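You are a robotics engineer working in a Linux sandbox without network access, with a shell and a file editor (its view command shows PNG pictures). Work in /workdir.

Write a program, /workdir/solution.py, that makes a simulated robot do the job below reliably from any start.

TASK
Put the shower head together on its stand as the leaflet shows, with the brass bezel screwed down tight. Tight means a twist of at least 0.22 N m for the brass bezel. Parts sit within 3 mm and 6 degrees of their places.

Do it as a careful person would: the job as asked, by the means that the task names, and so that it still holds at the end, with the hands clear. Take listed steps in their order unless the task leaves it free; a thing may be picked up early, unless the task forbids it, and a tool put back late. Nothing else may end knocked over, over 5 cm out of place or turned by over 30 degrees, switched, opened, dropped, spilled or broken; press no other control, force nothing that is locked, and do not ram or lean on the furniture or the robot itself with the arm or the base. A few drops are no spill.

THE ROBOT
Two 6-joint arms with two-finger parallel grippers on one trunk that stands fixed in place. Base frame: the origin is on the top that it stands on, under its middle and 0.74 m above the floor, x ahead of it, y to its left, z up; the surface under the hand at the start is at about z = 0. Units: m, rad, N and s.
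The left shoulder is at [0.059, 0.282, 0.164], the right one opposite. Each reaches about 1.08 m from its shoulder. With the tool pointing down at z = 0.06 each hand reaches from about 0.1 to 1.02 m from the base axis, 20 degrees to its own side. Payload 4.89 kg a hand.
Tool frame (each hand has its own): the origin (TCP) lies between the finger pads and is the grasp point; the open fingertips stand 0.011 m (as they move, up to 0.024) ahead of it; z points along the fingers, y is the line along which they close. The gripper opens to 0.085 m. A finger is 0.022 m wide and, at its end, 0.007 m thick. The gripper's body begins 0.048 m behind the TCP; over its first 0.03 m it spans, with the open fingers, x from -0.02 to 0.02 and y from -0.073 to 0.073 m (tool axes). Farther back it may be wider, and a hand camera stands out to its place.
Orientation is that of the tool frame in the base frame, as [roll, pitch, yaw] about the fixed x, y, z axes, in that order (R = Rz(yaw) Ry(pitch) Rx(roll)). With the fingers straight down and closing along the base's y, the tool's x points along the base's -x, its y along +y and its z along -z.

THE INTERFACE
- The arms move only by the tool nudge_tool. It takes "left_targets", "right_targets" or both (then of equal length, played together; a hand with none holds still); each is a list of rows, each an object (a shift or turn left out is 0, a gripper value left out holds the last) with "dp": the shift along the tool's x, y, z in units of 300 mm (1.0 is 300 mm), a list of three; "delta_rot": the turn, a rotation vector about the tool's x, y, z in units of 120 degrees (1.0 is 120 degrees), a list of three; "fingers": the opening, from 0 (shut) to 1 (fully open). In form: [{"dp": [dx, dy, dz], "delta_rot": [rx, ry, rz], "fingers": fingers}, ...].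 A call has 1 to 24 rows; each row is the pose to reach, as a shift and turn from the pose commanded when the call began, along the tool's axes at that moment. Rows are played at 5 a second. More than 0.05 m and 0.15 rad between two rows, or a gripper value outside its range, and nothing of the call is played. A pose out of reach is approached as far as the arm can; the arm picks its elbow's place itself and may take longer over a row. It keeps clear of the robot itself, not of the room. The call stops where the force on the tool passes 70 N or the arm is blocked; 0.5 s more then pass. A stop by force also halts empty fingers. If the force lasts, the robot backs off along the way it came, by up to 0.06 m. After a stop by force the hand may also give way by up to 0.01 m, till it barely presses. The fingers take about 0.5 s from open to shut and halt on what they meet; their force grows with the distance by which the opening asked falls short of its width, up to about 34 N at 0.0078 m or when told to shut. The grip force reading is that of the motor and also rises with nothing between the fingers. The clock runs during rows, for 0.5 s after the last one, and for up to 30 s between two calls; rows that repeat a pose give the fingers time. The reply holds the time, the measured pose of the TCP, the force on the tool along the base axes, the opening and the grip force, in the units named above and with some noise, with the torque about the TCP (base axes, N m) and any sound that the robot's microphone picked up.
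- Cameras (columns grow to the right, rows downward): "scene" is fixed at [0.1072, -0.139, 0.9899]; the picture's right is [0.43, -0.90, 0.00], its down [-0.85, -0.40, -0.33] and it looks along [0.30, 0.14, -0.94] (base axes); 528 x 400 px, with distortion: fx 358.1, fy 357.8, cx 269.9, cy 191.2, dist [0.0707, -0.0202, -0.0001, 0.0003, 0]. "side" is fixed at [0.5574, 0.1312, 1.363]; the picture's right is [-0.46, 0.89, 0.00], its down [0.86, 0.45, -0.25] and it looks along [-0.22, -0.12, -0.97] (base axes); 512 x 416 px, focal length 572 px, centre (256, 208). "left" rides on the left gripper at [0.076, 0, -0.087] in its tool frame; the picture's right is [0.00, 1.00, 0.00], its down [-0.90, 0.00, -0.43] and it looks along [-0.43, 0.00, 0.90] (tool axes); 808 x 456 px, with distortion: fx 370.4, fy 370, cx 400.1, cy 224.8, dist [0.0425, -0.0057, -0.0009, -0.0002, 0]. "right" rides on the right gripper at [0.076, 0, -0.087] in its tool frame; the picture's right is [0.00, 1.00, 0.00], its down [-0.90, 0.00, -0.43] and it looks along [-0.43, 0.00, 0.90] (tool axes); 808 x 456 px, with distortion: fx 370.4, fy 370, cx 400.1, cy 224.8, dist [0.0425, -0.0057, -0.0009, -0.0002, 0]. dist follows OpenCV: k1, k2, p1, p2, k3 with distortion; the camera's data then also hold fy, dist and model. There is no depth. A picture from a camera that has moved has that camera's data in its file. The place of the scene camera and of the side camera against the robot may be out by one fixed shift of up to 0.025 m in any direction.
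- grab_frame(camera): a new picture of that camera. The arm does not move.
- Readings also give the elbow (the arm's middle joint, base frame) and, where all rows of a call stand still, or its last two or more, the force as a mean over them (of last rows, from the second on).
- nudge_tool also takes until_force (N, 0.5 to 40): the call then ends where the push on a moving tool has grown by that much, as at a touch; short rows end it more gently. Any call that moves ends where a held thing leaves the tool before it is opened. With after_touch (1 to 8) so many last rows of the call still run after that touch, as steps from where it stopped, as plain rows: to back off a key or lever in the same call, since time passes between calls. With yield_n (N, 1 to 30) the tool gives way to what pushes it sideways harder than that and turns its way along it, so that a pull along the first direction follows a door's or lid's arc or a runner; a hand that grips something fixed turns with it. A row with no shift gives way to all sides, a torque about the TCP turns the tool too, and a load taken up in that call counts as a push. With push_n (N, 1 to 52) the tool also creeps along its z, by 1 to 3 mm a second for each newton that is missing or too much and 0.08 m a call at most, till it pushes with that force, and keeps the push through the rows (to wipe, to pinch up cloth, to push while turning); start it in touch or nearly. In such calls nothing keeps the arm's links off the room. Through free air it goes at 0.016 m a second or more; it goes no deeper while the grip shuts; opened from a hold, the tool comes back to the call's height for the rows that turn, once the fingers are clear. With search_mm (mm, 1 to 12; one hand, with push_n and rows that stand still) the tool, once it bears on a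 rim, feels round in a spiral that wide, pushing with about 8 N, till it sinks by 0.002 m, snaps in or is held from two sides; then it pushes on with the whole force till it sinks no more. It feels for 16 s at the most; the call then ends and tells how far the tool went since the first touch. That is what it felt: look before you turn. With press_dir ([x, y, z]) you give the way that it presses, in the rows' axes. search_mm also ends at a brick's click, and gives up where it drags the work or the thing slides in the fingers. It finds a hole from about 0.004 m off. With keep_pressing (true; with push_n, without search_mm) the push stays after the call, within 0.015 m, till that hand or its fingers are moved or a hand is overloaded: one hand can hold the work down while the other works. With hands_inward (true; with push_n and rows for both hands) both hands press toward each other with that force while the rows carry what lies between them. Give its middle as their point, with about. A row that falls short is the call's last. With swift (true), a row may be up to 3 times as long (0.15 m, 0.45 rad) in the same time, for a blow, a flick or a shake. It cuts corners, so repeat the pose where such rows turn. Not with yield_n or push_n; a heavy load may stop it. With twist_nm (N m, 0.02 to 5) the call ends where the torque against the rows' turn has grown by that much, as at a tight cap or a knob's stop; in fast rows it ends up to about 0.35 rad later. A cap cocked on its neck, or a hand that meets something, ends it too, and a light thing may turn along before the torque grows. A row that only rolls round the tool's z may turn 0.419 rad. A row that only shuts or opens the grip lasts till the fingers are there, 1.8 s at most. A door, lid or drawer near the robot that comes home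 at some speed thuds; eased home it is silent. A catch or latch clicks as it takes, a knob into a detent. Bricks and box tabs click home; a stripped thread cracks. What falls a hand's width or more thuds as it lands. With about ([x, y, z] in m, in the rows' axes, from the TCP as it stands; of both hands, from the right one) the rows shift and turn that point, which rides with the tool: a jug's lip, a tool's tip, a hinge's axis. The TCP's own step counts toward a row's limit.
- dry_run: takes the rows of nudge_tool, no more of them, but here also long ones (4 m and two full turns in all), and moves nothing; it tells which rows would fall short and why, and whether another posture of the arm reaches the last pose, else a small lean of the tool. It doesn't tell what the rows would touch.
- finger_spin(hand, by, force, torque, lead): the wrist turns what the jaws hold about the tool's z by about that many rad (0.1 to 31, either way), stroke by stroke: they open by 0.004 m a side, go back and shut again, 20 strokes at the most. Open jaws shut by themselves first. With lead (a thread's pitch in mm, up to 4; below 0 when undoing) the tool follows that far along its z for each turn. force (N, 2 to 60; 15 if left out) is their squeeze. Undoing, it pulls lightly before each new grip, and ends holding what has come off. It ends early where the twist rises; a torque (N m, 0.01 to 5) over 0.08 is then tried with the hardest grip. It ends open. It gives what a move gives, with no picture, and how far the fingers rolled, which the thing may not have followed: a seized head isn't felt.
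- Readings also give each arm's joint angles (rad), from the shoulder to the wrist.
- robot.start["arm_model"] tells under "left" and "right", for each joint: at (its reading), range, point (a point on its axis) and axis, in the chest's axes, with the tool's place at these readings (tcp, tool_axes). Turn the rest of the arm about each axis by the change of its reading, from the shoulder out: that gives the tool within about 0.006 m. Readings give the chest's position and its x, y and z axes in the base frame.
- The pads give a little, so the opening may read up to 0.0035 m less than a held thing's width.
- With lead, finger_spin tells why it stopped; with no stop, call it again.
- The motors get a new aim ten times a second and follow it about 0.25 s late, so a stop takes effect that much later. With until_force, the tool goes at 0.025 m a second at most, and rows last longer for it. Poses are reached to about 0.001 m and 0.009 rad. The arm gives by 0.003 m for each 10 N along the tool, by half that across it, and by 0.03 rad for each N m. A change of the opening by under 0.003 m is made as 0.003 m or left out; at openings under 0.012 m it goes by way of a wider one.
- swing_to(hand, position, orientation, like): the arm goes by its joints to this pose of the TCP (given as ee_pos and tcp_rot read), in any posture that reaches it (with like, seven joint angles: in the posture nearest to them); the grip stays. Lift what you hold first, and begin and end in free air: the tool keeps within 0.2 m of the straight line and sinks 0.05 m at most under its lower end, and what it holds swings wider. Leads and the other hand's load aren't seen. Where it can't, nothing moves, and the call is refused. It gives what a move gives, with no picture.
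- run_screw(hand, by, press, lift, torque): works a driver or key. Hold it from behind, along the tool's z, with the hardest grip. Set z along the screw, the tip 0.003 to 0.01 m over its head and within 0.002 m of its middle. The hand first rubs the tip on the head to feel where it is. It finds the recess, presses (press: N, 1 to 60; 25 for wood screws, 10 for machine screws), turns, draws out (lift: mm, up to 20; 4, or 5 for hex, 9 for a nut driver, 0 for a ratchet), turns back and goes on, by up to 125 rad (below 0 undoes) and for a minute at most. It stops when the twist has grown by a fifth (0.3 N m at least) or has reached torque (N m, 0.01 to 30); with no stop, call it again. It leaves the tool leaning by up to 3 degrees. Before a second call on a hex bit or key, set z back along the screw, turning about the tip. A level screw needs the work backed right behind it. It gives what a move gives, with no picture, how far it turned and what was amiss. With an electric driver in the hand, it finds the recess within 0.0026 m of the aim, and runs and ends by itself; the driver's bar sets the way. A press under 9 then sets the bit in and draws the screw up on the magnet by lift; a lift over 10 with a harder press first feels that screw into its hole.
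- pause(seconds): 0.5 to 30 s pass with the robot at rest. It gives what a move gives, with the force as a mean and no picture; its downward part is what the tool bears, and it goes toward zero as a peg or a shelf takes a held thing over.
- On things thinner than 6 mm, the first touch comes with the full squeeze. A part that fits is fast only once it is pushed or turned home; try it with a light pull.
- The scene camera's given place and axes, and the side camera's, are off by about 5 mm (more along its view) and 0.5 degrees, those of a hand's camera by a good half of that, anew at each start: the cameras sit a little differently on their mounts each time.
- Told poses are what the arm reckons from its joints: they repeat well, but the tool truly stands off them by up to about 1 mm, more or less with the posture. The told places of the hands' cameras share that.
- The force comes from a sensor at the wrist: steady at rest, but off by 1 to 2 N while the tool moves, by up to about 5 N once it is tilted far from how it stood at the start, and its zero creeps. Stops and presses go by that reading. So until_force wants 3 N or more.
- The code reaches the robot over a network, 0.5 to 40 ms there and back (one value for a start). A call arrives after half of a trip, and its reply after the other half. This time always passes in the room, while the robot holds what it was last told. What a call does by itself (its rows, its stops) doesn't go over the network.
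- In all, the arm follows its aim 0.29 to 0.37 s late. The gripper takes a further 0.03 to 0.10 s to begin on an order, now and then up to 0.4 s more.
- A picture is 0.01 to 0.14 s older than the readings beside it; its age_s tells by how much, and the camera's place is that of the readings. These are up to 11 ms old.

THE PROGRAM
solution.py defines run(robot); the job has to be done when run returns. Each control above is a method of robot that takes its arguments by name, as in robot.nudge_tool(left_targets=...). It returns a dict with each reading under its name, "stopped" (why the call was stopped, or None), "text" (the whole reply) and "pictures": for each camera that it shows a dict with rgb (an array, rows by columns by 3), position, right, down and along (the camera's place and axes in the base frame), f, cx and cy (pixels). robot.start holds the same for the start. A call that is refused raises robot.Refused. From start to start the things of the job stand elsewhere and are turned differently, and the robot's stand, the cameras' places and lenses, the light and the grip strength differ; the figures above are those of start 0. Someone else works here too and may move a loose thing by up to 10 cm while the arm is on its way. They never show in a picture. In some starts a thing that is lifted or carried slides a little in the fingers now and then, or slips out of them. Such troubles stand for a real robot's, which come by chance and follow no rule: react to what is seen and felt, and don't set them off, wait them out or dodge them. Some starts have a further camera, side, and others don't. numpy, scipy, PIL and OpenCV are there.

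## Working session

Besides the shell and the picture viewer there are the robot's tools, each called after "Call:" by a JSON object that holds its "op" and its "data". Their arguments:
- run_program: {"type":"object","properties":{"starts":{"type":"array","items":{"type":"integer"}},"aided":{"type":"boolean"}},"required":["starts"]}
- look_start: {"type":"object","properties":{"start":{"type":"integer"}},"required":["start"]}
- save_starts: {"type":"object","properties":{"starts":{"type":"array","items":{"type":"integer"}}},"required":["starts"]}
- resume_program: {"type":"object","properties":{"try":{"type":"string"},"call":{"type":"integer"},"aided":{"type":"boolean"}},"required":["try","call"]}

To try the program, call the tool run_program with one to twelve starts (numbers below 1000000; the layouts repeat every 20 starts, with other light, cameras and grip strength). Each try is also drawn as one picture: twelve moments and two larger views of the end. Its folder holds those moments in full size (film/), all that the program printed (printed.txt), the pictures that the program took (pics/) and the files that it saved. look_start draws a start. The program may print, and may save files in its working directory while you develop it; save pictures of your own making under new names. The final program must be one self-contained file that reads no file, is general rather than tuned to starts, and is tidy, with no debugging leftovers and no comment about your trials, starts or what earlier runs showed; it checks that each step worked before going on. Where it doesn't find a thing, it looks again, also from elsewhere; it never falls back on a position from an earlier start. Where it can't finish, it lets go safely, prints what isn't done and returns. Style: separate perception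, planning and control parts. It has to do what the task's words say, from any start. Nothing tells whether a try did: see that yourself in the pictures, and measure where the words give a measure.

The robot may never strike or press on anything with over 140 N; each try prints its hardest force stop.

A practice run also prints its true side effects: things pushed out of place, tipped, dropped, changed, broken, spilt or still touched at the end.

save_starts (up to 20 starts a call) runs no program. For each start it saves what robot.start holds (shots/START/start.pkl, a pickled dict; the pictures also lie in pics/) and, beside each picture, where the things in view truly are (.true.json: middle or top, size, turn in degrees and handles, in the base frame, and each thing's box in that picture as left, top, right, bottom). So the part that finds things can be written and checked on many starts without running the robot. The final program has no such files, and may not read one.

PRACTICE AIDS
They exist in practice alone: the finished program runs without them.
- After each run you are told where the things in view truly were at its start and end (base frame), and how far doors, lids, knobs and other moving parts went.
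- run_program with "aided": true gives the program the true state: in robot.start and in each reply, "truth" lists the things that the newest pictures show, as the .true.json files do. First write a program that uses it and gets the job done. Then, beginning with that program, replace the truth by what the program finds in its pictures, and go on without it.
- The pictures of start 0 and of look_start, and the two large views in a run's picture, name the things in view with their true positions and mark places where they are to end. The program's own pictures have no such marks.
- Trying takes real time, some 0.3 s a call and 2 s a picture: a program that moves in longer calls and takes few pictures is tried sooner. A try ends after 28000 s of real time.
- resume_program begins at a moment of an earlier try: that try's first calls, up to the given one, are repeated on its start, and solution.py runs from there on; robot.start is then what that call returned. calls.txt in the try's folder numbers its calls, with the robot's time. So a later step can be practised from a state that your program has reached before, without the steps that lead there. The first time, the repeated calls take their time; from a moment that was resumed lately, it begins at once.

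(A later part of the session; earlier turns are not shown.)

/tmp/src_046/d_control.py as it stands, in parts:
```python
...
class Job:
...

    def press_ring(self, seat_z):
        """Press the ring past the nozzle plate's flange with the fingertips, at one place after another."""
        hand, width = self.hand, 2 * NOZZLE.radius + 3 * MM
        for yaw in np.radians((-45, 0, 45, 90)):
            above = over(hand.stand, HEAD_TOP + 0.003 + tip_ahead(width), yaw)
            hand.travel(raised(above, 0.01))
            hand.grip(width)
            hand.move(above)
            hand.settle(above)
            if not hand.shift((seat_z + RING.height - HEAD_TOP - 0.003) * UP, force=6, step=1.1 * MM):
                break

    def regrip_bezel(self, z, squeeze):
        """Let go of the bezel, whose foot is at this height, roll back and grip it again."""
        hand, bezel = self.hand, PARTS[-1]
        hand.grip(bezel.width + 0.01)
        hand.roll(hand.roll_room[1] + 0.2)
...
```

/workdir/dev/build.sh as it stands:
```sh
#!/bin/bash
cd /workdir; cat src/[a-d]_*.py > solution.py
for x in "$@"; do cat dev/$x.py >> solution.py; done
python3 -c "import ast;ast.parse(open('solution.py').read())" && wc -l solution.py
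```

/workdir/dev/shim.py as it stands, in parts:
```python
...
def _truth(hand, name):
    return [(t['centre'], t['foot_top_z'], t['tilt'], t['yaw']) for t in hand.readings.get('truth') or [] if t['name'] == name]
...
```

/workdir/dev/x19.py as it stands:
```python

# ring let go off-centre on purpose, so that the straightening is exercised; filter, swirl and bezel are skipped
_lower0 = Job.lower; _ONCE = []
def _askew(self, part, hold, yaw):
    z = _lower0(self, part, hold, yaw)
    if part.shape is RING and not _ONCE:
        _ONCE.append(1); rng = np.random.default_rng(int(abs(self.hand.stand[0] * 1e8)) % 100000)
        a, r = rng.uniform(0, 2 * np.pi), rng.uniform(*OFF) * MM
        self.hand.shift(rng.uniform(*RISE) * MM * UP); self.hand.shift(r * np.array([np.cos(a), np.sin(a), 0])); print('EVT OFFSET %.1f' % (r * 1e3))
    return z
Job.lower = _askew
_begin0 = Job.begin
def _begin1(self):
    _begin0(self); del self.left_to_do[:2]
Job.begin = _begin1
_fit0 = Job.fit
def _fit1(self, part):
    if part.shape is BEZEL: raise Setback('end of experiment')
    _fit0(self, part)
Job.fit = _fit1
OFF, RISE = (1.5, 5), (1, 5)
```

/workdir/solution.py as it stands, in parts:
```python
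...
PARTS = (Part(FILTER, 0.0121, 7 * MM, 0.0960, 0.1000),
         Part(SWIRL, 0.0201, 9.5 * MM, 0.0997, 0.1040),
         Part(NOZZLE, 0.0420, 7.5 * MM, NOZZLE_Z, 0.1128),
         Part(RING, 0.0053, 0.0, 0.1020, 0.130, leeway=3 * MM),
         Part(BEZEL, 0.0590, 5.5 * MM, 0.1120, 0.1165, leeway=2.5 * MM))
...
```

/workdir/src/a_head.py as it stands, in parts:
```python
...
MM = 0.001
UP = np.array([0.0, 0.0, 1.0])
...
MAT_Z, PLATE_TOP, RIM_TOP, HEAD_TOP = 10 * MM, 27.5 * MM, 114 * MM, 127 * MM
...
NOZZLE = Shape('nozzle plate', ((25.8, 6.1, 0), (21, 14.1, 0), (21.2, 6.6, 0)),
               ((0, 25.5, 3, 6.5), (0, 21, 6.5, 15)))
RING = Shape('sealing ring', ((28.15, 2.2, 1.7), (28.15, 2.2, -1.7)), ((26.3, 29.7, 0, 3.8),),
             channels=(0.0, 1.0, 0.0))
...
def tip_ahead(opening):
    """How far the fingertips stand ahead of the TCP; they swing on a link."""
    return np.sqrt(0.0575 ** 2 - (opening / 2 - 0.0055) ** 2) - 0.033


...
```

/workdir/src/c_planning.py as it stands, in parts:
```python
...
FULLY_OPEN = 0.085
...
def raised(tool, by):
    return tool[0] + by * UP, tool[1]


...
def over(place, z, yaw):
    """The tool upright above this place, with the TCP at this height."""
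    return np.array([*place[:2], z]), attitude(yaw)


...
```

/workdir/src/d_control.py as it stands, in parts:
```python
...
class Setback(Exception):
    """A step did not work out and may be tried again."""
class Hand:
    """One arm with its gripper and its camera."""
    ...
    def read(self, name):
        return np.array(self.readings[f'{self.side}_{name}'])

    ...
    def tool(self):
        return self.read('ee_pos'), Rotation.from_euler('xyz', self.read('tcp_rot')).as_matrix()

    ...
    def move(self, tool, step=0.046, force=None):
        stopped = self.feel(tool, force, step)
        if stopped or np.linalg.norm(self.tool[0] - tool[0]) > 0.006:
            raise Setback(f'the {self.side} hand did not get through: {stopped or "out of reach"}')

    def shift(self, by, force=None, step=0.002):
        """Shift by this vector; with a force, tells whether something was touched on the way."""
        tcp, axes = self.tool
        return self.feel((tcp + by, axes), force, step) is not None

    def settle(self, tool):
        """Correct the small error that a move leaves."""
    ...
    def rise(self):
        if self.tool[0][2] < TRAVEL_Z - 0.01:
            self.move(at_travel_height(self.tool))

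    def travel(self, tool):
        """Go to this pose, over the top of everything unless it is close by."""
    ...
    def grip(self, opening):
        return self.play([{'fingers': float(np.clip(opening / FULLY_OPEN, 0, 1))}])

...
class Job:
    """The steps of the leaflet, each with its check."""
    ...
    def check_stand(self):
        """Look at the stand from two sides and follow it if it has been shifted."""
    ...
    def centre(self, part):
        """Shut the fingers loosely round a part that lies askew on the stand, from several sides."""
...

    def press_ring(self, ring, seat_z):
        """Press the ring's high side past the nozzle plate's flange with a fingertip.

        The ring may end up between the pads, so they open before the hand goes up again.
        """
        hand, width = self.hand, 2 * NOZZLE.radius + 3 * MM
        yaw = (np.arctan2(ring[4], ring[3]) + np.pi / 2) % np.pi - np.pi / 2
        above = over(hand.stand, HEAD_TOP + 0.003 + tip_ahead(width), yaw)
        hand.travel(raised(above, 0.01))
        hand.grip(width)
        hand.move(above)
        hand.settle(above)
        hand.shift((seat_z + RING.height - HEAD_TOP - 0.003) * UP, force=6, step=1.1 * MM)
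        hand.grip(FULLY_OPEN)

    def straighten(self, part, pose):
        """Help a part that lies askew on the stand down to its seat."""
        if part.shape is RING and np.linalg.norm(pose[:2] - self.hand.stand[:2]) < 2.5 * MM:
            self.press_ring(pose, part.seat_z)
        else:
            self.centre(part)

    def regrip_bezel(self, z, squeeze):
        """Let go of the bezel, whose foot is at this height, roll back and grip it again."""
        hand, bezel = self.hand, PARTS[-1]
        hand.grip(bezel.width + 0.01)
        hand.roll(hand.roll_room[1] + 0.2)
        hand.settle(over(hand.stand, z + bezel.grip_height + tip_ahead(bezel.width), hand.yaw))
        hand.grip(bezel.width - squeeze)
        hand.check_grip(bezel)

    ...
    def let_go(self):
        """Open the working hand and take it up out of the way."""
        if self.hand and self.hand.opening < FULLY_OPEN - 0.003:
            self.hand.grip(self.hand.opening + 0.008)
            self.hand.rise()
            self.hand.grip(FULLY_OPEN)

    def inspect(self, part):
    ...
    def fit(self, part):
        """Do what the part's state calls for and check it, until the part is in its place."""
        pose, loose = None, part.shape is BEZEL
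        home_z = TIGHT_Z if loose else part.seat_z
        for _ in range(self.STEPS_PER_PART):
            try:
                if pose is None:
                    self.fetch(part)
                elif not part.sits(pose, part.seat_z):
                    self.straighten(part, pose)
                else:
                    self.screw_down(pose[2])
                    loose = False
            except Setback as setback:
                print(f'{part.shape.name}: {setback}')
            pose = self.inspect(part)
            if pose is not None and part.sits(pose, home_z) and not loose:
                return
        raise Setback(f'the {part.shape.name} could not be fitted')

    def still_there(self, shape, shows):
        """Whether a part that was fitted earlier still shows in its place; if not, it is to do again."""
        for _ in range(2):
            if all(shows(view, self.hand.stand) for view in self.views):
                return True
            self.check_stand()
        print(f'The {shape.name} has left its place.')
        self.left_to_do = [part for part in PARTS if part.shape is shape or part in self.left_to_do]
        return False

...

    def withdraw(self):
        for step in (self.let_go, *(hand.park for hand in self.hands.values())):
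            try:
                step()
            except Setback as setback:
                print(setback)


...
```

```bash
cd /workdir; python3 - <<'E'
p='/workdir/src/d_control.py'; s=open(p).read()
i=s.index('    def press_ring'); j=s.index('    def regrip_bezel')
s=s[:i]+'''    def press_ring(self, seat_z):
        """Press the ring past the nozzle plate's flange with the fingertips, at one place after another.

        The ring may end up between the pads, so they open each time before the hand goes up.
        """
        hand, width = self.hand, 2 * NOZZLE.radius + 3 * MM
        for yaw in np.radians((90, 45, 0, -45)):
            above = over(hand.stand, HEAD_TOP + 0.003 + tip_ahead(width), yaw)
            hand.travel(raised(above, 0.01))
            hand.grip(width)
            hand.move(above)
            hand.settle(above)
            hand.shift((seat_z + RING.height - HEAD_TOP - 0.003) * UP, force=6, step=1.1 * MM)
            hand.grip(2 * RING.radius + 0.01)

'''+s[j:]
old='''                    self.straighten(part, pose)
'''
assert s.count(old)==1
s=s.replace(old,'''                    self.centre(part)
                    if part.shape is RING:
                        self.press_ring(part.seat_z)
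''')
open(p,'w').write(s)
E
cat >> dev/x19.py <<'E'
_grip0 = Hand.grip
def _grip1(self, opening):
    who = _sys._getframe(1).f_code.co_name; before = (self.tool[0][2] - tip_ahead(self.opening)) * 1e3, self.opening * 1e3, self.read('wrist_force')
    r = _grip0(self, opening)
    if who in ('press_ring', 'centre') and opening > 0.065 and (who == 'press_ring' or abs(self.yaw) < 0.1):
        print('EVT', who[:5], 'yaw %.0f tips %.1f w %.1f F %s' % (np.degrees(self.yaw), *before), [t[::2] for t in _truth(self, 'sealing ring')], [t[0][2:] + [t[2]] for t in _truth(self, 'nozzle plate')])
    return r
Hand.grip = _grip1
E
dev/build.sh shim x19
```

```text
1364 solution.py
```

Call:
{"op": "run_program", "data": {"starts": [141,142,143,144,145,146,147,151,152,153,154,155], "aided": true}}

```text
start 141: the program ran to its end; ended at 258 s after 175 calls; force stops 0; side effects: none; picture: runs/087_start141/film.png
truly, at the start (base frame, m): filter screen middle [0.222, 0.153, 0.019], turned 153.0 degrees; swirl insert middle [0.474, -0.098, 0.018], turned 103.0 degrees; nozzle plate middle [0.499, 0.096, 0.018], turned -142.0 degrees; sealing ring middle [0.315, -0.19, 0.021], turned -90.0 degrees; brass bezel middle [0.483, -0.192, 0.018], turned 136.0 degrees; shower head leaflet middle [0.668, 0.014, 0.133], turned -92.0 degrees
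truly, at the end (base frame, m): filter screen middle [0.222, 0.153, 0.019], turned 153.0 degrees; swirl insert middle [0.474, -0.098, 0.018], turned 103.0 degrees; nozzle plate middle [0.335, 0.015, 0.119], turned -143.0 degrees; sealing ring middle [0.335, 0.015, 0.104], turned -96.0 degrees; brass bezel middle [0.483, -0.192, 0.018], turned 136.0 degrees

start 142: the program ran to its end; ended at 137 s after 90 calls; force stops 0; side effects: none; picture: runs/087_start142/film.png
truly, at the start (base frame, m): filter screen middle [0.273, 0.098, 0.019], turned -88.0 degrees; swirl insert middle [0.376, -0.158, 0.018], turned 45.0 degrees; nozzle plate middle [0.493, -0.002, 0.018], turned 51.0 degrees; sealing ring middle [0.315, -0.24, 0.021], turned -90.0 degrees; brass bezel middle [0.44, -0.25, 0.018], turned -90.0 degrees; shower head leaflet middle [0.657, -0.055, 0.133], turned -87.0 degrees; shower head shell middle [0.335, -0.035, 0.062], turned -90.0 degrees; shower head board middle [0.37, -0.035, 0.011], turned -90.0 degrees
truly, at the end (base frame, m): filter screen middle [0.273, 0.098, 0.019], turned -88.0 degrees; swirl insert middle [0.376, -0.158, 0.018], turned 45.0 degrees; nozzle plate middle [0.335, -0.035, 0.119], turned 54.0 degrees; sealing ring middle [0.335, -0.036, 0.104], turned -95.0 degrees; brass bezel middle [0.44, -0.25, 0.018], turned -90.0 degrees

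start 143: the program ran to its end; ended at 236 s after 157 calls; force stops 0; side effects: none; picture: runs/087_start143/film.png
truly, at the start (base frame, m): filter screen middle [0.177, 0.182, 0.019], turned 45.0 degrees; swirl insert middle [0.436, -0.001, 0.018], turned 161.0 degrees; nozzle plate middle [0.395, 0.173, 0.018], turned -61.0 degrees; sealing ring middle [0.265, -0.19, 0.021], turned -90.0 degrees; brass bezel middle [0.372, -0.132, 0.018], turned 155.0 degrees; shower head leaflet middle [0.621, -0.026, 0.133], turned -89.0 degrees
truly, at the end (base frame, m): filter screen middle [0.177, 0.182, 0.019], turned 45.0 degrees; swirl insert middle [0.436, -0.001, 0.018], turned 161.0 degrees; nozzle plate middle [0.286, 0.015, 0.119], turned -60.0 degrees; sealing ring middle [0.285, 0.016, 0.104], turned -93.0 degrees; brass bezel middle [0.372, -0.132, 0.018], turned 155.0 degrees

start 144: the program ran to its end; ended at 235 s after 159 calls; force stops 0; side effects: none; picture: runs/087_start144/film.png
truly, at the start (base frame, m): filter screen middle [0.268, 0.19, 0.019], turned 76.0 degrees; swirl insert middle [0.496, -0.047, 0.018], turned 43.0 degrees; nozzle plate middle [0.406, 0.207, 0.018], turned -21.0 degrees; sealing ring middle [0.315, -0.19, 0.021], turned -90.0 degrees; brass bezel middle [0.49, -0.159, 0.018], turned 122.0 degrees; shower head leaflet middle [0.657, -0.024, 0.133], turned -91.0 degrees; shower head board middle [0.37, 0.015, 0.011], turned -90.0 degrees; shower head shell middle [0.335, 0.015, 0.062], turned -90.0 degrees
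truly, at the end (base frame, m): filter screen middle [0.268, 0.19, 0.019], turned 76.0 degrees; swirl insert middle [0.496, -0.047, 0.018], turned 43.0 degrees; nozzle plate middle [0.335, 0.015, 0.119], turned -21.0 degrees; sealing ring middle [0.335, 0.014, 0.104], turned -87.0 degrees; brass bezel middle [0.49, -0.159, 0.018], turned 122.0 degrees

start 145: the program ran to its end; ended at 228 s after 148 calls; force stops 0; side effects: none; picture: runs/087_start145/film.png
truly, at the start (base frame, m): filter screen middle [0.264, 0.188, 0.019], turned -32.0 degrees; swirl insert middle [0.494, 0.076, 0.018], turned -18.0 degrees; nozzle plate middle [0.404, 0.175, 0.018], turned 171.0 degrees; sealing ring middle [0.315, -0.24, 0.021], turned -90.0 degrees; brass bezel middle [0.41, -0.249, 0.018], turned 99.0 degrees; shower head leaflet middle [0.657, -0.046, 0.133], turned -92.0 degrees; shower head shell middle [0.335, -0.035, 0.062], turned -90.0 degrees; shower head board middle [0.37, -0.035, 0.011], turned -90.0 degrees
truly, at the end (base frame, m): filter screen middle [0.264, 0.188, 0.019], turned -32.0 degrees; swirl insert middle [0.494, 0.076, 0.018], turned -18.0 degrees; nozzle plate middle [0.334, -0.035, 0.119], turned 169.0 degrees; sealing ring middle [0.336, -0.035, 0.104], turned -94.0 degrees; brass bezel middle [0.41, -0.249, 0.018], turned 99.0 degrees

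start 146: the program ran to its end; ended at 230 s after 146 calls; force stops 0; side effects: none; picture: runs/087_start146/film.png
truly, at the start (base frame, m): filter screen middle [0.234, 0.138, 0.019], turned 143.0 degrees; swirl insert middle [0.509, -0.002, 0.018], turned -170.0 degrees; nozzle plate middle [0.356, 0.202, 0.018], turned -118.0 degrees; sealing ring middle [0.315, -0.19, 0.021], turned -90.0 degrees; brass bezel middle [0.432, -0.152, 0.018], turned 165.0 degrees; shower head leaflet middle [0.666, 0.031, 0.133], turned -90.0 degrees; shower head shell middle [0.335, 0.015, 0.062], turned -90.0 degrees; shower head board middle [0.37, 0.015, 0.011], turned -90.0 degrees
truly, at the end (base frame, m): filter screen middle [0.234, 0.138, 0.019], turned 143.0 degrees; swirl insert middle [0.509, -0.002, 0.018], turned -170.0 degrees; nozzle plate middle [0.334, 0.015, 0.119], turned -118.0 degrees; sealing ring middle [0.336, 0.015, 0.104], turned -88.0 degrees; brass bezel middle [0.432, -0.152, 0.018], turned 165.0 degrees

start 147: the program ran to its end; ended at 230 s after 145 calls; force stops 0; side effects: none; picture: runs/087_start147/film.png
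truly, at the start (base frame, m): filter screen middle [0.226, 0.061, 0.019], turned -77.0 degrees; swirl insert middle [0.494, 0.018, 0.018], turned 27.0 degrees; nozzle plate middle [0.346, 0.148, 0.018], turned 150.0 degrees; sealing ring middle [0.315, -0.19, 0.021], turned -90.0 degrees; brass bezel middle [0.467, -0.127, 0.018], turned -97.0 degrees; shower head leaflet middle [0.65, -0.093, 0.133], turned -91.0 degrees; shower head shell middle [0.335, 0.015, 0.062], turned -90.0 degrees; shower head board middle [0.37, 0.015, 0.011], turned -90.0 degrees
truly, at the end (base frame, m): filter screen middle [0.226, 0.061, 0.019], turned -77.0 degrees; swirl insert middle [0.494, 0.018, 0.018], turned 27.0 degrees; nozzle plate middle [0.334, 0.015, 0.119], turned 149.0 degrees; sealing ring middle [0.336, 0.015, 0.104], turned -88.0 degrees; brass bezel middle [0.467, -0.127, 0.018], turned -97.0 degrees

start 151: the program ran to its end; ended at 170 s after 127 calls; force stops 1, the hardest at 70 N; side effects: none; picture: runs/087_start151/film.png
truly, at the start (base frame, m): filter screen middle [0.121, -0.03, 0.019], turned 146.0 degrees; swirl insert middle [0.356, -0.22, 0.018], turned 18.0 degrees; nozzle plate middle [0.289, 0.121, 0.018], turned -168.0 degrees; sealing ring middle [0.215, -0.29, 0.021], turned -90.0 degrees; brass bezel middle [0.34, -0.3, 0.018], turned -90.0 degrees; shower head leaflet middle [0.553, -0.064, 0.133], turned -85.0 degrees
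truly, at the end (base frame, m): filter screen middle [0.121, -0.03, 0.019], turned 146.0 degrees; swirl insert middle [0.356, -0.22, 0.018], turned 18.0 degrees; nozzle plate middle [0.234, -0.085, 0.119], turned -169.0 degrees; sealing ring middle [0.235, -0.085, 0.104], turned -65.0 degrees; brass bezel middle [0.34, -0.3, 0.018], turned -90.0 degrees

start 152: the program ran to its end; ended at 221 s after 151 calls; force stops 0; side effects: none; picture: runs/087_start152/film.png
truly, at the start (base frame, m): filter screen middle [0.189, 0.088, 0.019], turned 78.0 degrees; swirl insert middle [0.379, 0.022, 0.018], turned 63.0 degrees; nozzle plate middle [0.38, -0.119, 0.018], turned 29.0 degrees; sealing ring middle [0.215, -0.29, 0.021], turned -90.0 degrees; brass bezel middle [0.225, -0.21, 0.018], turned -74.0 degrees; shower head leaflet middle [0.554, -0.05, 0.133], turned -85.0 degrees; shower head shell middle [0.235, -0.085, 0.062], turned -90.0 degrees
truly, at the end (base frame, m): filter screen middle [0.189, 0.088, 0.019], turned 78.0 degrees; swirl insert middle [0.379, 0.022, 0.018], turned 63.0 degrees; nozzle plate middle [0.236, -0.086, 0.119], turned 29.0 degrees; sealing ring middle [0.235, -0.085, 0.104], turned -97.0 degrees; brass bezel middle [0.225, -0.21, 0.018], turned -74.0 degrees

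start 153: the program ran to its end; ended at 132 s after 99 calls; force stops 0; side effects: none; picture: runs/087_start153/film.png
truly, at the start (base frame, m): filter screen middle [0.158, 0.046, 0.019], turned -179.0 degrees; swirl insert middle [0.402, -0.205, 0.018], turned -76.0 degrees; nozzle plate middle [0.356, -0.081, 0.018], turned 27.0 degrees; sealing ring middle [0.215, -0.29, 0.021], turned -90.0 degrees; brass bezel middle [0.31, -0.298, 0.018], turned -19.0 degrees; shower head leaflet middle [0.557, -0.188, 0.133], turned -85.0 degrees; shower head shell middle [0.235, -0.085, 0.062], turned -90.0 degrees; shower head board middle [0.27, -0.085, 0.011], turned -90.0 degrees
truly, at the end (base frame, m): filter screen middle [0.158, 0.046, 0.019], turned -179.0 degrees; swirl insert middle [0.402, -0.205, 0.018], turned -76.0 degrees; nozzle plate middle [0.235, -0.086, 0.119], turned 28.0 degrees; sealing ring middle [0.236, -0.085, 0.104], turned -90.0 degrees; brass bezel middle [0.31, -0.298, 0.018], turned -19.0 degrees

start 154: the program ran to its end; ended at 251 s after 157 calls; force stops 0; side effects: none; picture: runs/087_start154/film.png
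truly, at the start (base frame, m): filter screen middle [0.294, 0.207, 0.019], turned -3.0 degrees; swirl insert middle [0.481, 0.095, 0.018], turned 138.0 degrees; nozzle plate middle [0.473, 0.284, 0.018], turned -63.0 degrees; sealing ring middle [0.315, -0.14, 0.021], turned -90.0 degrees; brass bezel middle [0.404, -0.138, 0.018], turned 132.0 degrees; shower head leaflet middle [0.672, 0.152, 0.133], turned -91.0 degrees; shower head shell middle [0.335, 0.065, 0.062], turned -90.0 degrees; shower head board middle [0.37, 0.065, 0.011], turned -90.0 degrees
truly, at the end (base frame, m): filter screen middle [0.294, 0.207, 0.019], turned -3.0 degrees; swirl insert middle [0.481, 0.095, 0.018], turned 138.0 degrees; nozzle plate middle [0.334, 0.066, 0.119], turned -65.0 degrees; sealing ring middle [0.335, 0.065, 0.104], turned -96.0 degrees; brass bezel middle [0.404, -0.138, 0.018], turned 132.0 degrees

start 155: the program ran to its end; ended at 137 s after 93 calls; force stops 0; side effects: none; picture: runs/087_start155/film.png
truly, at the start (base frame, m): filter screen middle [0.263, 0.18, 0.019], turned -141.0 degrees; swirl insert middle [0.445, 0.189, 0.018], turned 3.0 degrees; nozzle plate middle [0.407, -0.019, 0.018], turned 156.0 degrees; sealing ring middle [0.265, -0.14, 0.021], turned -90.0 degrees; brass bezel middle [0.426, -0.139, 0.018], turned 79.0 degrees; shower head leaflet middle [0.603, 0.037, 0.133], turned -86.0 degrees; shower head board middle [0.32, 0.065, 0.011], turned -90.0 degrees; shower head shell middle [0.285, 0.065, 0.062], turned -90.0 degrees
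truly, at the end (base frame, m): filter screen middle [0.263, 0.18, 0.019], turned -141.0 degrees; swirl insert middle [0.445, 0.189, 0.018], turned 3.0 degrees; nozzle plate middle [0.285, 0.065, 0.119], turned 157.0 degrees; sealing ring middle [0.285, 0.064, 0.104], turned -89.0 degrees; brass bezel middle [0.426, -0.139, 0.018], turned 79.0 degrees
```

```bash
cd /workdir; for r in runs/087*; do echo "== $r"; grep -E "EVT stand seal|EVT press|EVT centr|^sealing|left its" $r/printed.txt | sed -E 's/EVT stand sealing ring //; s/ \[\(\[[^]]*\], \[.*//; s/^EVT /   /; s/\[\(\[[-0-9. ]*,[-0-9. ]*,/ring/' | cut -c1-110 | head -14; done
```

```text
== runs/087_start141
z 111.3 off 1.0 tilt [17.  8.]
   centr yaw -0 tips 106.2 w 61.2 F [0.2 0.6 0.3] ring 0.104], 0)] [[0.119, 0]]
   press yaw 90 tips 105.6 w 54.0 F [-0.3  0.4  1.5] ring 0.104], 0)] [[0.119, 0]]
   press yaw 45 tips 106.6 w 54.0 F [-0.1  0.5  0.3] ring 0.104], 0)] [[0.119, 0]]
   press yaw 0 tips 106.0 w 54.0 F [0.3 0.1 0.7] ring 0.104], 0)] [[0.119, 0]]
   press yaw -45 tips 105.8 w 54.4 F [-0.7  0.4  1.7] ring 0.104], 0)] [[0.119, 0]]
z 102.5 off 0.6 tilt [ 1. -1.]
== runs/087_start142
z 101.7 off 0.9 tilt [-0. -0.]
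== runs/087_start143
z 112.4 off 2.4 tilt [14. 15.]
   centr yaw 0 tips 106.1 w 60.5 F [-0.1 -0.1  0.2] ring 0.113], 19)] [[0.119, 0]]
   press yaw 90 tips 117.9 w 54.3 F [-0.8 -0.6  1.4] ring 0.113], 18)] [[0.119, 0]]
   press yaw 45 tips 106.9 w 54.3 F [-0.3 -0.1  1.2] ring 0.104], 0)] [[0.119, 0]]
   press yaw 0 tips 106.1 w 54.3 F [-0.4 -0.1  0. ] ring 0.104], 0)] [[0.119, 0]]
   press yaw -45 tips 105.7 w 54.3 F [-0.6 -0.1  0. ] ring 0.104], 0)] [[0.119, 0]]
z 101.5 off 0.8 tilt [ 1. -1.]
== runs/087_start144
z 110.1 off 0.1 tilt [-11.  -9.]
   centr yaw 0 tips 105.1 w 61.1 F [-0.3  0.   0.6] ring 0.111], 15)] [[0.119, 0]]
   press yaw 90 tips 106.0 w 54.1 F [ 0.  -0.7  0.6] ring 0.104], 0)] [[0.119, 0]]
   press yaw 45 tips 105.6 w 54.1 F [ 0.3 -0.3  0.5] ring 0.104], 0)] [[0.119, 0]]
   press yaw -0 tips 106.2 w 54.1 F [-0.3 -0.5  0.3] ring 0.104], 0)] [[0.119, 0]]
   press yaw -45 tips 105.8 w 54.1 F [ 0.4 -0.3  0.2] ring 0.104], 0)] [[0.119, 0]]
z 101.8 off 1.1 tilt [-1. -1.]
== runs/087_start145
z 112.0 off 2.7 tilt [ 17. -10.]
   centr yaw 0 tips 106.0 w 60.5 F [-0.5  0.5  0.3] ring 0.114], 21)] [[0.119, 0]]
   press yaw 90 tips 106.1 w 54.3 F [0.4 0.6 0.8] ring 0.104], 0)] [[0.119, 0]]
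   press yaw 45 tips 105.7 w 54.3 F [-0.4  0.9  0.7] ring 0.104], 0)] [[0.119, 0]]
   press yaw -0 tips 105.7 w 54.3 F [0.  0.9 0.8] ring 0.104], 0)] [[0.119, 0]]
   press yaw -45 tips 105.6 w 54.3 F [-0.4  0.5  0.7] ring 0.104], 0)] [[0.119, 0]]
z 101.8 off 0.5 tilt [-0. -2.]
== runs/087_start146
z 111.1 off 1.0 tilt [15. -9.]
   centr yaw -0 tips 105.9 w 61.2 F [0.  0.8 0.4] ring 0.104], 0)] [[0.119, 0]]
   press yaw 90 tips 105.7 w 53.9 F [-0.2  0.4  0.4] ring 0.104], 0)] [[0.119, 0]]
   press yaw 45 tips 105.7 w 53.9 F [0.  0.1 0.3] ring 0.104], 0)] [[0.119, 0]]
   press yaw 0 tips 106.5 w 53.9 F [-0.1  0.   0.4] ring 0.104], 0)] [[0.119, 0]]
   press yaw -45 tips 106.1 w 53.9 F [-0.2  0.5  0.5] ring 0.104], 0)] [[0.119, 0]]
z 102.1 off 0.7 tilt [-0. -1.]
== runs/087_start147
z 112.3 off 2.5 tilt [-10. -17.]
   centr yaw 0 tips 105.9 w 60.5 F [ 0.  -0.2  0. ] ring 0.104], 0)] [[0.119, 0]]
   press yaw 90 tips 105.7 w 54.5 F [-0.5 -0.5  0.5] ring 0.104], 0)] [[0.119, 0]]
   press yaw 45 tips 106.0 w 54.5 F [ 0.1 -0.2  0.8] ring 0.104], 0)] [[0.119, 0]]
   press yaw 0 tips 106.4 w 54.0 F [ 0.2 -0.1  0.4] ring 0.104], 0)] [[0.119, 0]]
   press yaw -45 tips 106.0 w 54.0 F [-0.3 -0.5  0.6] ring 0.104], 0)] [[0.119, 0]]
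z 102.1 off 0.4 tilt [ 0. -2.]
== runs/087_start151
sealing ring: the fingers do not hold it
None
z 101.7 off 0.5 tilt [ 1. -1.]
== runs/087_start152
z 113.0 off 1.8 tilt [ 6. 20.]
   centr yaw -0 tips 106.9 w 61.2 F [ 0.8 -0.2 -0.4] ring 0.113], 19)] [[0.119, 0]]
   press yaw 90 tips 105.4 w 53.9 F [-0.4  0.4  1.8] ring 0.113], 19)] [[0.119, 0]]
   press yaw 45 tips 106.5 w 53.9 F [0.1 0.7 0.5] ring 0.104], 0)] [[0.119, 0]]
   press yaw -0 tips 106.2 w 53.9 F [ 0.  -0.1  0.4] ring 0.104], 0)] [[0.119, 0]]
   press yaw -45 tips 105.8 w 53.9 F [ 0.2  0.4 -0.3] ring 0.104], 0)] [[0.119, 0]]
z 101.6 off 0.6 tilt [1. 0.]
== runs/087_start153
z 102.3 off 0.9 tilt [ 2. -1.]
== runs/087_start154
z 112.3 off 2.5 tilt [-19.   1.]
   centr yaw 0 tips 106.0 w 60.5 F [0.7 0.1 0.6] ring 0.112], 18)] [[0.119, 0]]
   press yaw 90 tips 115.4 w 54.9 F [ 0.6 -0.1  1.7] ring 0.112], 18)] [[0.119, 0]]
   press yaw 45 tips 105.9 w 53.9 F [ 1.2 -0.6  1.2] ring 0.104], 0)] [[0.119, 0]]
   press yaw -0 tips 106.1 w 53.9 F [ 0.4 -0.2  0.4] ring 0.104], 0)] [[0.119, 0]]
   press yaw -45 tips 106.2 w 53.9 F [ 0.6 -0.2  0.7] ring 0.104], 0)] [[0.119, 0]]
z 102.7 off 0.3 tilt [ 1. -0.]
== runs/087_start155
z 101.6 off 0.9 tilt [-0. -1.]
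```

```bash
cd /workdir; awk '/EVT found sealing/,/EVT lowered sealing/' runs/087_start151/printed.txt | cut -c1-330 | head -32; echo; grep -l "stops so far" runs/*/printed.txt | tr '\n' ' '
```

```text
EVT found sealing ring [ 212. -289.   19.] [([0.215, -0.29, 0.021], [0.019, 0.023], 0)]
    91.8 r feel<move<travel n=8  p=[ 232.  -254.7  179.9] yaw=-30 F=[-0.5 -0.1 -3.3] Tz=0.04 w=85.1 
    93.0 r feel<move<travel n=3  p=[ 233.6 -253.4   87.1] yaw=-30 F=[ 0.2  0.3 -2.3] Tz=0.00 w=85.1 
  look v017_approach right t=93 real=126
  measure judged sealing ring q=0.99 [ 0.2152 -0.289   0.019 ] tilt [-0.2 -0.2] vs guess [ 2.8  0.4 -0. ] truth [([0.215, -0.29, 0.021], [0.019, 0.023], 0)]
EVT take sealing ring right [ 215.2 -289.    19. ] [0. 0.] yaw -30 1 True [([0.215, -0.29, 0.021], [0.019, 0.023], 0)]
    94.6 r grip<take<fetch n=1  p=[ 233.6 -253.3   87.2] yaw=-30 F=[ 0.2  0.1 -2.7] Tz=-0.01 w=8.8 
  measure straddle_ring holder of the ring q=0.98 [ 0.2152 -0.2889  0.0101] tilt [0. 0.] vs guess [0.  0.1 0.1] truth []
    95.9 r feel<move<straddle_ring n=3  p=[ 237.6 -249.8   45.6] yaw=-30 F=[-0.4  0.2 -2.6] Tz=0.04 w=8.8 
    96.7 r feel<move<settle n=1  p=[ 237.7 -250.8   46.5] yaw=-30 F=[-0.1 -0.3 -2.4] Tz=0.00 w=8.8 
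    97.5 r feel<move<settle n=1  p=[ 237.6 -249.8   45.6] yaw=-30 F=[-0.2  0.3 -2.5] Tz=0.03 w=8.8 
    98.3 r feel<move<settle n=1  p=[ 237.5 -250.9   46.7] yaw=-30 F=[-0.2  0.  -2.8] Tz=0.01 w=8.8 
    99.1 r feel<move<settle n=1  p=[ 237.6 -249.7   45.4] yaw=-30 F=[ 0.   0.2 -2.7] Tz=0.01 w=8.8 
    99.9 r feel<move<settle n=1  p=[ 237.6 -250.9   46.7] yaw=-30 F=[ 0.  -0.2 -3.1] Tz=-0.01 w=8.8 
    104.5 r feel<shift<straddle_ring n=24 {'until_force': 3} p=[ 234.7 -256.3   37.5] yaw=-30 F=[ 0.3 -0.3 -2.5] Tz=-0.01 w=9.2 ["stopped in row 20 (right hand): the force on the tool changed by as much as was asked; the commanded pose now lies on the row's line, as far along as the tool got"]
    105.7 r feel<move<straddle_ring n=3  p=[ 235.4 -253.9   38.2] yaw=-30 F=[-0.7 -0.5 -1.4] Tz=-0.02 w=9.2 
    106.6 r feel<move<straddle_ring n=2  p=[ 235.4 -254.    37.9] yaw=-30 F=[ 0.1 -0.4 -0.5] Tz=-0.02 w=9.2 
    107.6 r grip<take<fetch n=1  p=[ 235.4 -253.7   38.1] yaw=-30 F=[1.7 2.1 0.1] Tz=-0.03 w=0.0 
sealing ring: the fingers do not hold it
    108.9 r grip<let_go<inspect n=1  p=[ 235.6 -253.4   38.5] yaw=-30 F=[ 0.3  0.2 -2.2] Tz=-0.01 w=7.9 ['stops so far: 1, the hardest at 70 N', 'stopped in row 1 (right hand): the force on the tool passed its limit at 70 N (the readings are from after the stop); the commanded pose is now the measured one']
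    110.3 r feel<move<rise n=4  p=[ 235.  -253.3  180.1] yaw=-30 F=[-0.3 -0.1 -3.2] Tz=0.01 w=7.9 ['stops so far: 1, the hardest at 70 N']
    111.7 r grip<let_go<inspect n=1  p=[ 235.1 -253.2  179.9] yaw=-30 F=[-0.1 -0.3 -3.4] Tz=-0.01 w=85.1 ['stops so far: 1, the hardest at 70 N']
    115.7 r feel<move<travel n=16  p=[236.  -84.2 170.9] yaw=60 F=[ 0.1 -0.8 -0.1] Tz=-0.01 w=85.1 ['stops so far: 1, the hardest at 70 N']
  look v018_views_round right t=116 real=151
    119.3 r feel<move<travel n=15  p=[235.9 -83.9 170.8] yaw=-60 F=[-0.1 -0.2 -0.1] Tz=-0.01 w=85.1 ['stops so far: 1, the hardest at 70 N']
  look v019_views_round right t=119 real=153
  measure check_stand foot of the stand q=0.86 [ 0.2355 -0.0842  0.0102] tilt [0. 0.] vs guess [ 0.1 -0.2  0. ] truth []
  measure find_on_stand sealing ring q=0.52 [ 0.2352 -0.0842  0.0988] tilt [-1.8 -4.1] vs guess [-0.2 -0.2 -3.2] truth [([0.223, -0.289, 0.02], [0.01, 0.03], 16)]
  measure find_on_stand sealing ring q=0.37 [ 0.2345 -0.0828  0.1075] tilt [ -5.5 -11. ] vs guess [ -0.9   1.2 -10.5] truth [([0.223, -0.289, 0.02], [0.01, 0.03], 16)]
  measure find_on_stand sealing ring q=0.33 [ 0.2348 -0.0857  0.1081] tilt [  7.2 -14. ] vs guess [ -0.6  -1.7 -18.9] truth [([0.223, -0.289, 0.02], [0.01, 0.03], 16)]
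EVT stand sealing ring None [([0.223, -0.289, 0.02], [0.01, 0.03], 16, -82.0)] noz [([0.234, -0.085, 0.119], 0)]
    123.3 r feel<move<travel n=10  p=[ 274.3 -331.6  518.8] yaw=0 F=[-0.3  0.1 -0.7] Tz=-0.02 w=85.1 ['stops so far: 1, the hardest at 70 N']

runs/032_start160/printed.txt runs/033_start160/printed.txt runs/037_start140/printed.txt runs/038_start160/printed.txt runs/062_start135/printed.txt runs/062_start137/printed.txt runs/079_start147/printed.txt runs/079_start226/printed.txt runs/087_start151/printed.txt 
```

```bash
cd /workdir; python3 - <<'E'
p='/workdir/src/d_control.py'; s=open(p).read()
old='''        """Open the working hand and take it up out of the way."""
        if self.hand and self.hand.opening < FULLY_OPEN - 0.003:
            self.hand.grip(self.hand.opening + 0.008)
            self.hand.rise()
            self.hand.grip(FULLY_OPEN)
'''
new='''        """Open the working hand and take it up out of the way; fingers shut on nothing open only up there."""
        hand = self.hand
        if hand and hand.opening < FULLY_OPEN - 0.003:
            if hand.opening > 2 * MM:
                hand.grip(hand.opening + 0.008)
            hand.rise()
            hand.grip(FULLY_OPEN)
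'''
assert s.count(old)==1; open(p,'w').write(s.replace(old,new))
E
cat > dev/x20.py <<'E'

# the nozzle plate is left out at first, so that the check for it is exercised
_begin0 = Job.begin
def _begin1(self):
    _begin0(self); del self.left_to_do[2]
Job.begin = _begin1
E
dev/build.sh shim x20
```

```text
1343 solution.py
```

Call:
{"op": "run_program", "data": {"starts": [156,159], "aided": true}}

```text
start 156: the program ran to its end; ended at 385 s after 288 calls; force stops 0; side effects: none; picture: runs/088_start156/film.png
truly, at the start (base frame, m): filter screen middle [0.395, 0.246, 0.019], turned -73.0 degrees; swirl insert middle [0.446, 0.099, 0.018], turned -73.0 degrees; nozzle plate middle [0.338, 0.135, 0.018], turned -11.0 degrees; sealing ring middle [0.315, -0.19, 0.021], turned -90.0 degrees; brass bezel middle [0.492, -0.028, 0.018], turned -48.0 degrees; shower head leaflet middle [0.674, 0.079, 0.133], turned -91.0 degrees; shower head shell middle [0.335, 0.015, 0.062], turned -90.0 degrees; shower head board middle [0.37, 0.015, 0.011], turned -90.0 degrees
truly, at the end (base frame, m): filter screen middle [0.335, 0.015, 0.105], turned -72.0 degrees; swirl insert middle [0.335, 0.015, 0.108], turned -73.0 degrees; nozzle plate middle [0.335, 0.015, 0.118], turned -10.0 degrees; sealing ring middle [0.335, 0.014, 0.104], turned -90.0 degrees; brass bezel middle [0.335, 0.015, 0.113], turned -55.0 degrees

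start 159: the program ran to its end; ended at 399 s after 280 calls; force stops 0; side effects: none; picture: runs/088_start159/film.png
truly, at the start (base frame, m): filter screen middle [0.281, 0.192, 0.019], turned -38.0 degrees; swirl insert middle [0.315, 0.103, 0.018], turned -142.0 degrees; nozzle plate middle [0.407, -0.034, 0.018], turned -105.0 degrees; sealing ring middle [0.265, -0.24, 0.021], turned -90.0 degrees; brass bezel middle [0.392, -0.179, 0.018], turned -164.0 degrees; shower head leaflet middle [0.609, -0.125, 0.133], turned -89.0 degrees; shower head board middle [0.32, -0.035, 0.011], turned -90.0 degrees; shower head shell middle [0.285, -0.035, 0.062], turned -90.0 degrees
truly, at the end (base frame, m): filter screen middle [0.285, -0.035, 0.105], turned -38.0 degrees; swirl insert middle [0.286, -0.035, 0.108], turned -142.0 degrees; nozzle plate middle [0.285, -0.035, 0.118], turned -104.0 degrees; sealing ring middle [0.285, -0.034, 0.104], turned -89.0 degrees; brass bezel middle [0.285, -0.035, 0.113], turned -168.0 degrees
```

```bash
cd /workdir; for r in runs/088*; do echo "== $r"; grep -E "^(The |Stopped|Traceback|filter|swirl|nozzle|sealing|brass|Checking)|EVT stand" $r/printed.txt | sed -E 's/ noz .*//' | cut -c1-150; done
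```

```text
== runs/088_start156
filter screen: the fingers do not hold it
EVT stand filter screen None [([0.407, 0.176, 0.019], [0.01, 0.027], 0, -72.0)]
EVT stand filter screen z 95.8 off 0.0 tilt [0. 0.] [([0.335, 0.015, 0.105], [0.096, 0.113], 0, -72.0)]
The filter screen is in its place.
EVT stand swirl insert z 99.8 off 0.0 tilt [0. 0.] [([0.336, 0.015, 0.108], [0.1, 0.116], 0, -73.0)]
The swirl insert is in its place.
EVT stand sealing ring z 101.9 off 1.0 tilt [ 1. -0.] [([0.335, 0.014, 0.104], [0.102, 0.106], 0, -90.0)]
The sealing ring is in its place.
The nozzle plate has left its place.
EVT stand nozzle plate z 110.7 off 0.0 tilt [0. 0.] [([0.334, 0.015, 0.119], [0.111, 0.126], 0, -10.0)]
The nozzle plate is in its place.
EVT stand brass bezel z 111.6 off 0.4 tilt [-0. -0.] [([0.335, 0.015, 0.119], [0.112, 0.127], 0, -47.0)]
The bezel took a twist of 0.87 N m.
EVT stand brass bezel z 105.3 off 0.4 tilt [ 0. -0.] [([0.335, 0.015, 0.113], [0.106, 0.121], 0, -55.0)]
The brass bezel is in its place.
== runs/088_start159
filter screen: the fingers do not hold it
EVT stand filter screen None [([0.224, 0.197, 0.019], [0.01, 0.027], 0, -37.0)]
EVT stand filter screen z 95.8 off 0.0 tilt [0. 0.] [([0.285, -0.035, 0.105], [0.096, 0.113], 0, -38.0)]
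The filter screen is in its place.
EVT stand swirl insert z 99.6 off 0.0 tilt [0. 0.] [([0.286, -0.035, 0.108], [0.1, 0.116], 0, -142.0)]
The swirl insert is in its place.
EVT stand sealing ring z 102.6 off 0.3 tilt [ 1. -0.] [([0.285, -0.035, 0.104], [0.102, 0.106], 0, -90.0)]
The sealing ring is in its place.
The nozzle plate has left its place.
EVT stand nozzle plate z 111.1 off 0.0 tilt [0. 0.] [([0.285, -0.035, 0.119], [0.111, 0.126], 0, -104.0)]
The nozzle plate is in its place.
EVT stand brass bezel z 111.6 off 0.2 tilt [0. 0.] [([0.285, -0.035, 0.119], [0.112, 0.127], 0, -165.0)]
The bezel took a twist of 0.38 N m.
EVT stand brass bezel z 105.7 off 0.3 tilt [-0.  0.] [([0.285, -0.035, 0.113], [0.106, 0.121], 0, -168.0)]
The brass bezel is in its place.
```

```bash
cd /workdir; python3 - <<'E'
p='/workdir/src/d_control.py'; s=open(p).read()
i=s.index('    def still_there'); j=s.index('    def withdraw')
s=s[:i]+'''    def recheck(self, shape, shows):
        """Put a part that was fitted earlier back on the list if two looks do not show it in its place."""
        def seen():
            return all(shows(view, self.hand.stand) for view in self.views)

        if not seen():
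            self.check_stand()
            if not seen():
                print(f'The {shape.name} has left its place.')
                self.left_to_do = [part for part in PARTS if part.shape is shape or part in self.left_to_do]

    def assemble(self):
        """Fit the parts in their order, and see that ring and bezel have not displaced the ones before them."""
        while self.left_to_do:
            part = self.left_to_do[0]
            self.fit(part)
            self.left_to_do.remove(part)
            print(f'The {part.shape.name} is in its place.')
            if part.shape is RING:
                self.recheck(NOZZLE, nozzle_shows)
        self.recheck(NOZZLE, nozzle_shows)
        self.recheck(RING, ring_shows)
        if self.left_to_do:
            raise Setback('the bezel is tight, but not everything is in its place under it')

'''+s[j:]
open(p,'w').write(s)
E
dev/build.sh; awk 'length>120{print FNR": "length}' solution.py; python3 - <<'E'
import ast,re,collections
src=open('/workdir/solution.py').read(); t=ast.parse(src)
names=collections.Counter(re.findall(r'[A-Za-z_][A-Za-z_0-9]*',src)); defs=set()
for n in ast.walk(t):
    if isinstance(n,(ast.FunctionDef,ast.ClassDef)): defs.add(n.name)
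    elif isinstance(n,ast.Name) and isinstance(n.ctx,ast.Store): defs.add(n.id)
    elif isinstance(n,ast.arg): defs.add(n.arg)
print([d for d in defs if names[d]<2], re.findall(r'open\(|truth|pickle|imwrite|np\.save|EVT|height_on_stand|check_seal|straighten|still_there',src))
E
diff <(cat dev/backup/src_082/[a-d]_*.py) solution.py | grep -c '^[<>]'; cp solution.py dev/backup/solution_089.py
```

```text
1276 solution.py
[] []
113
```

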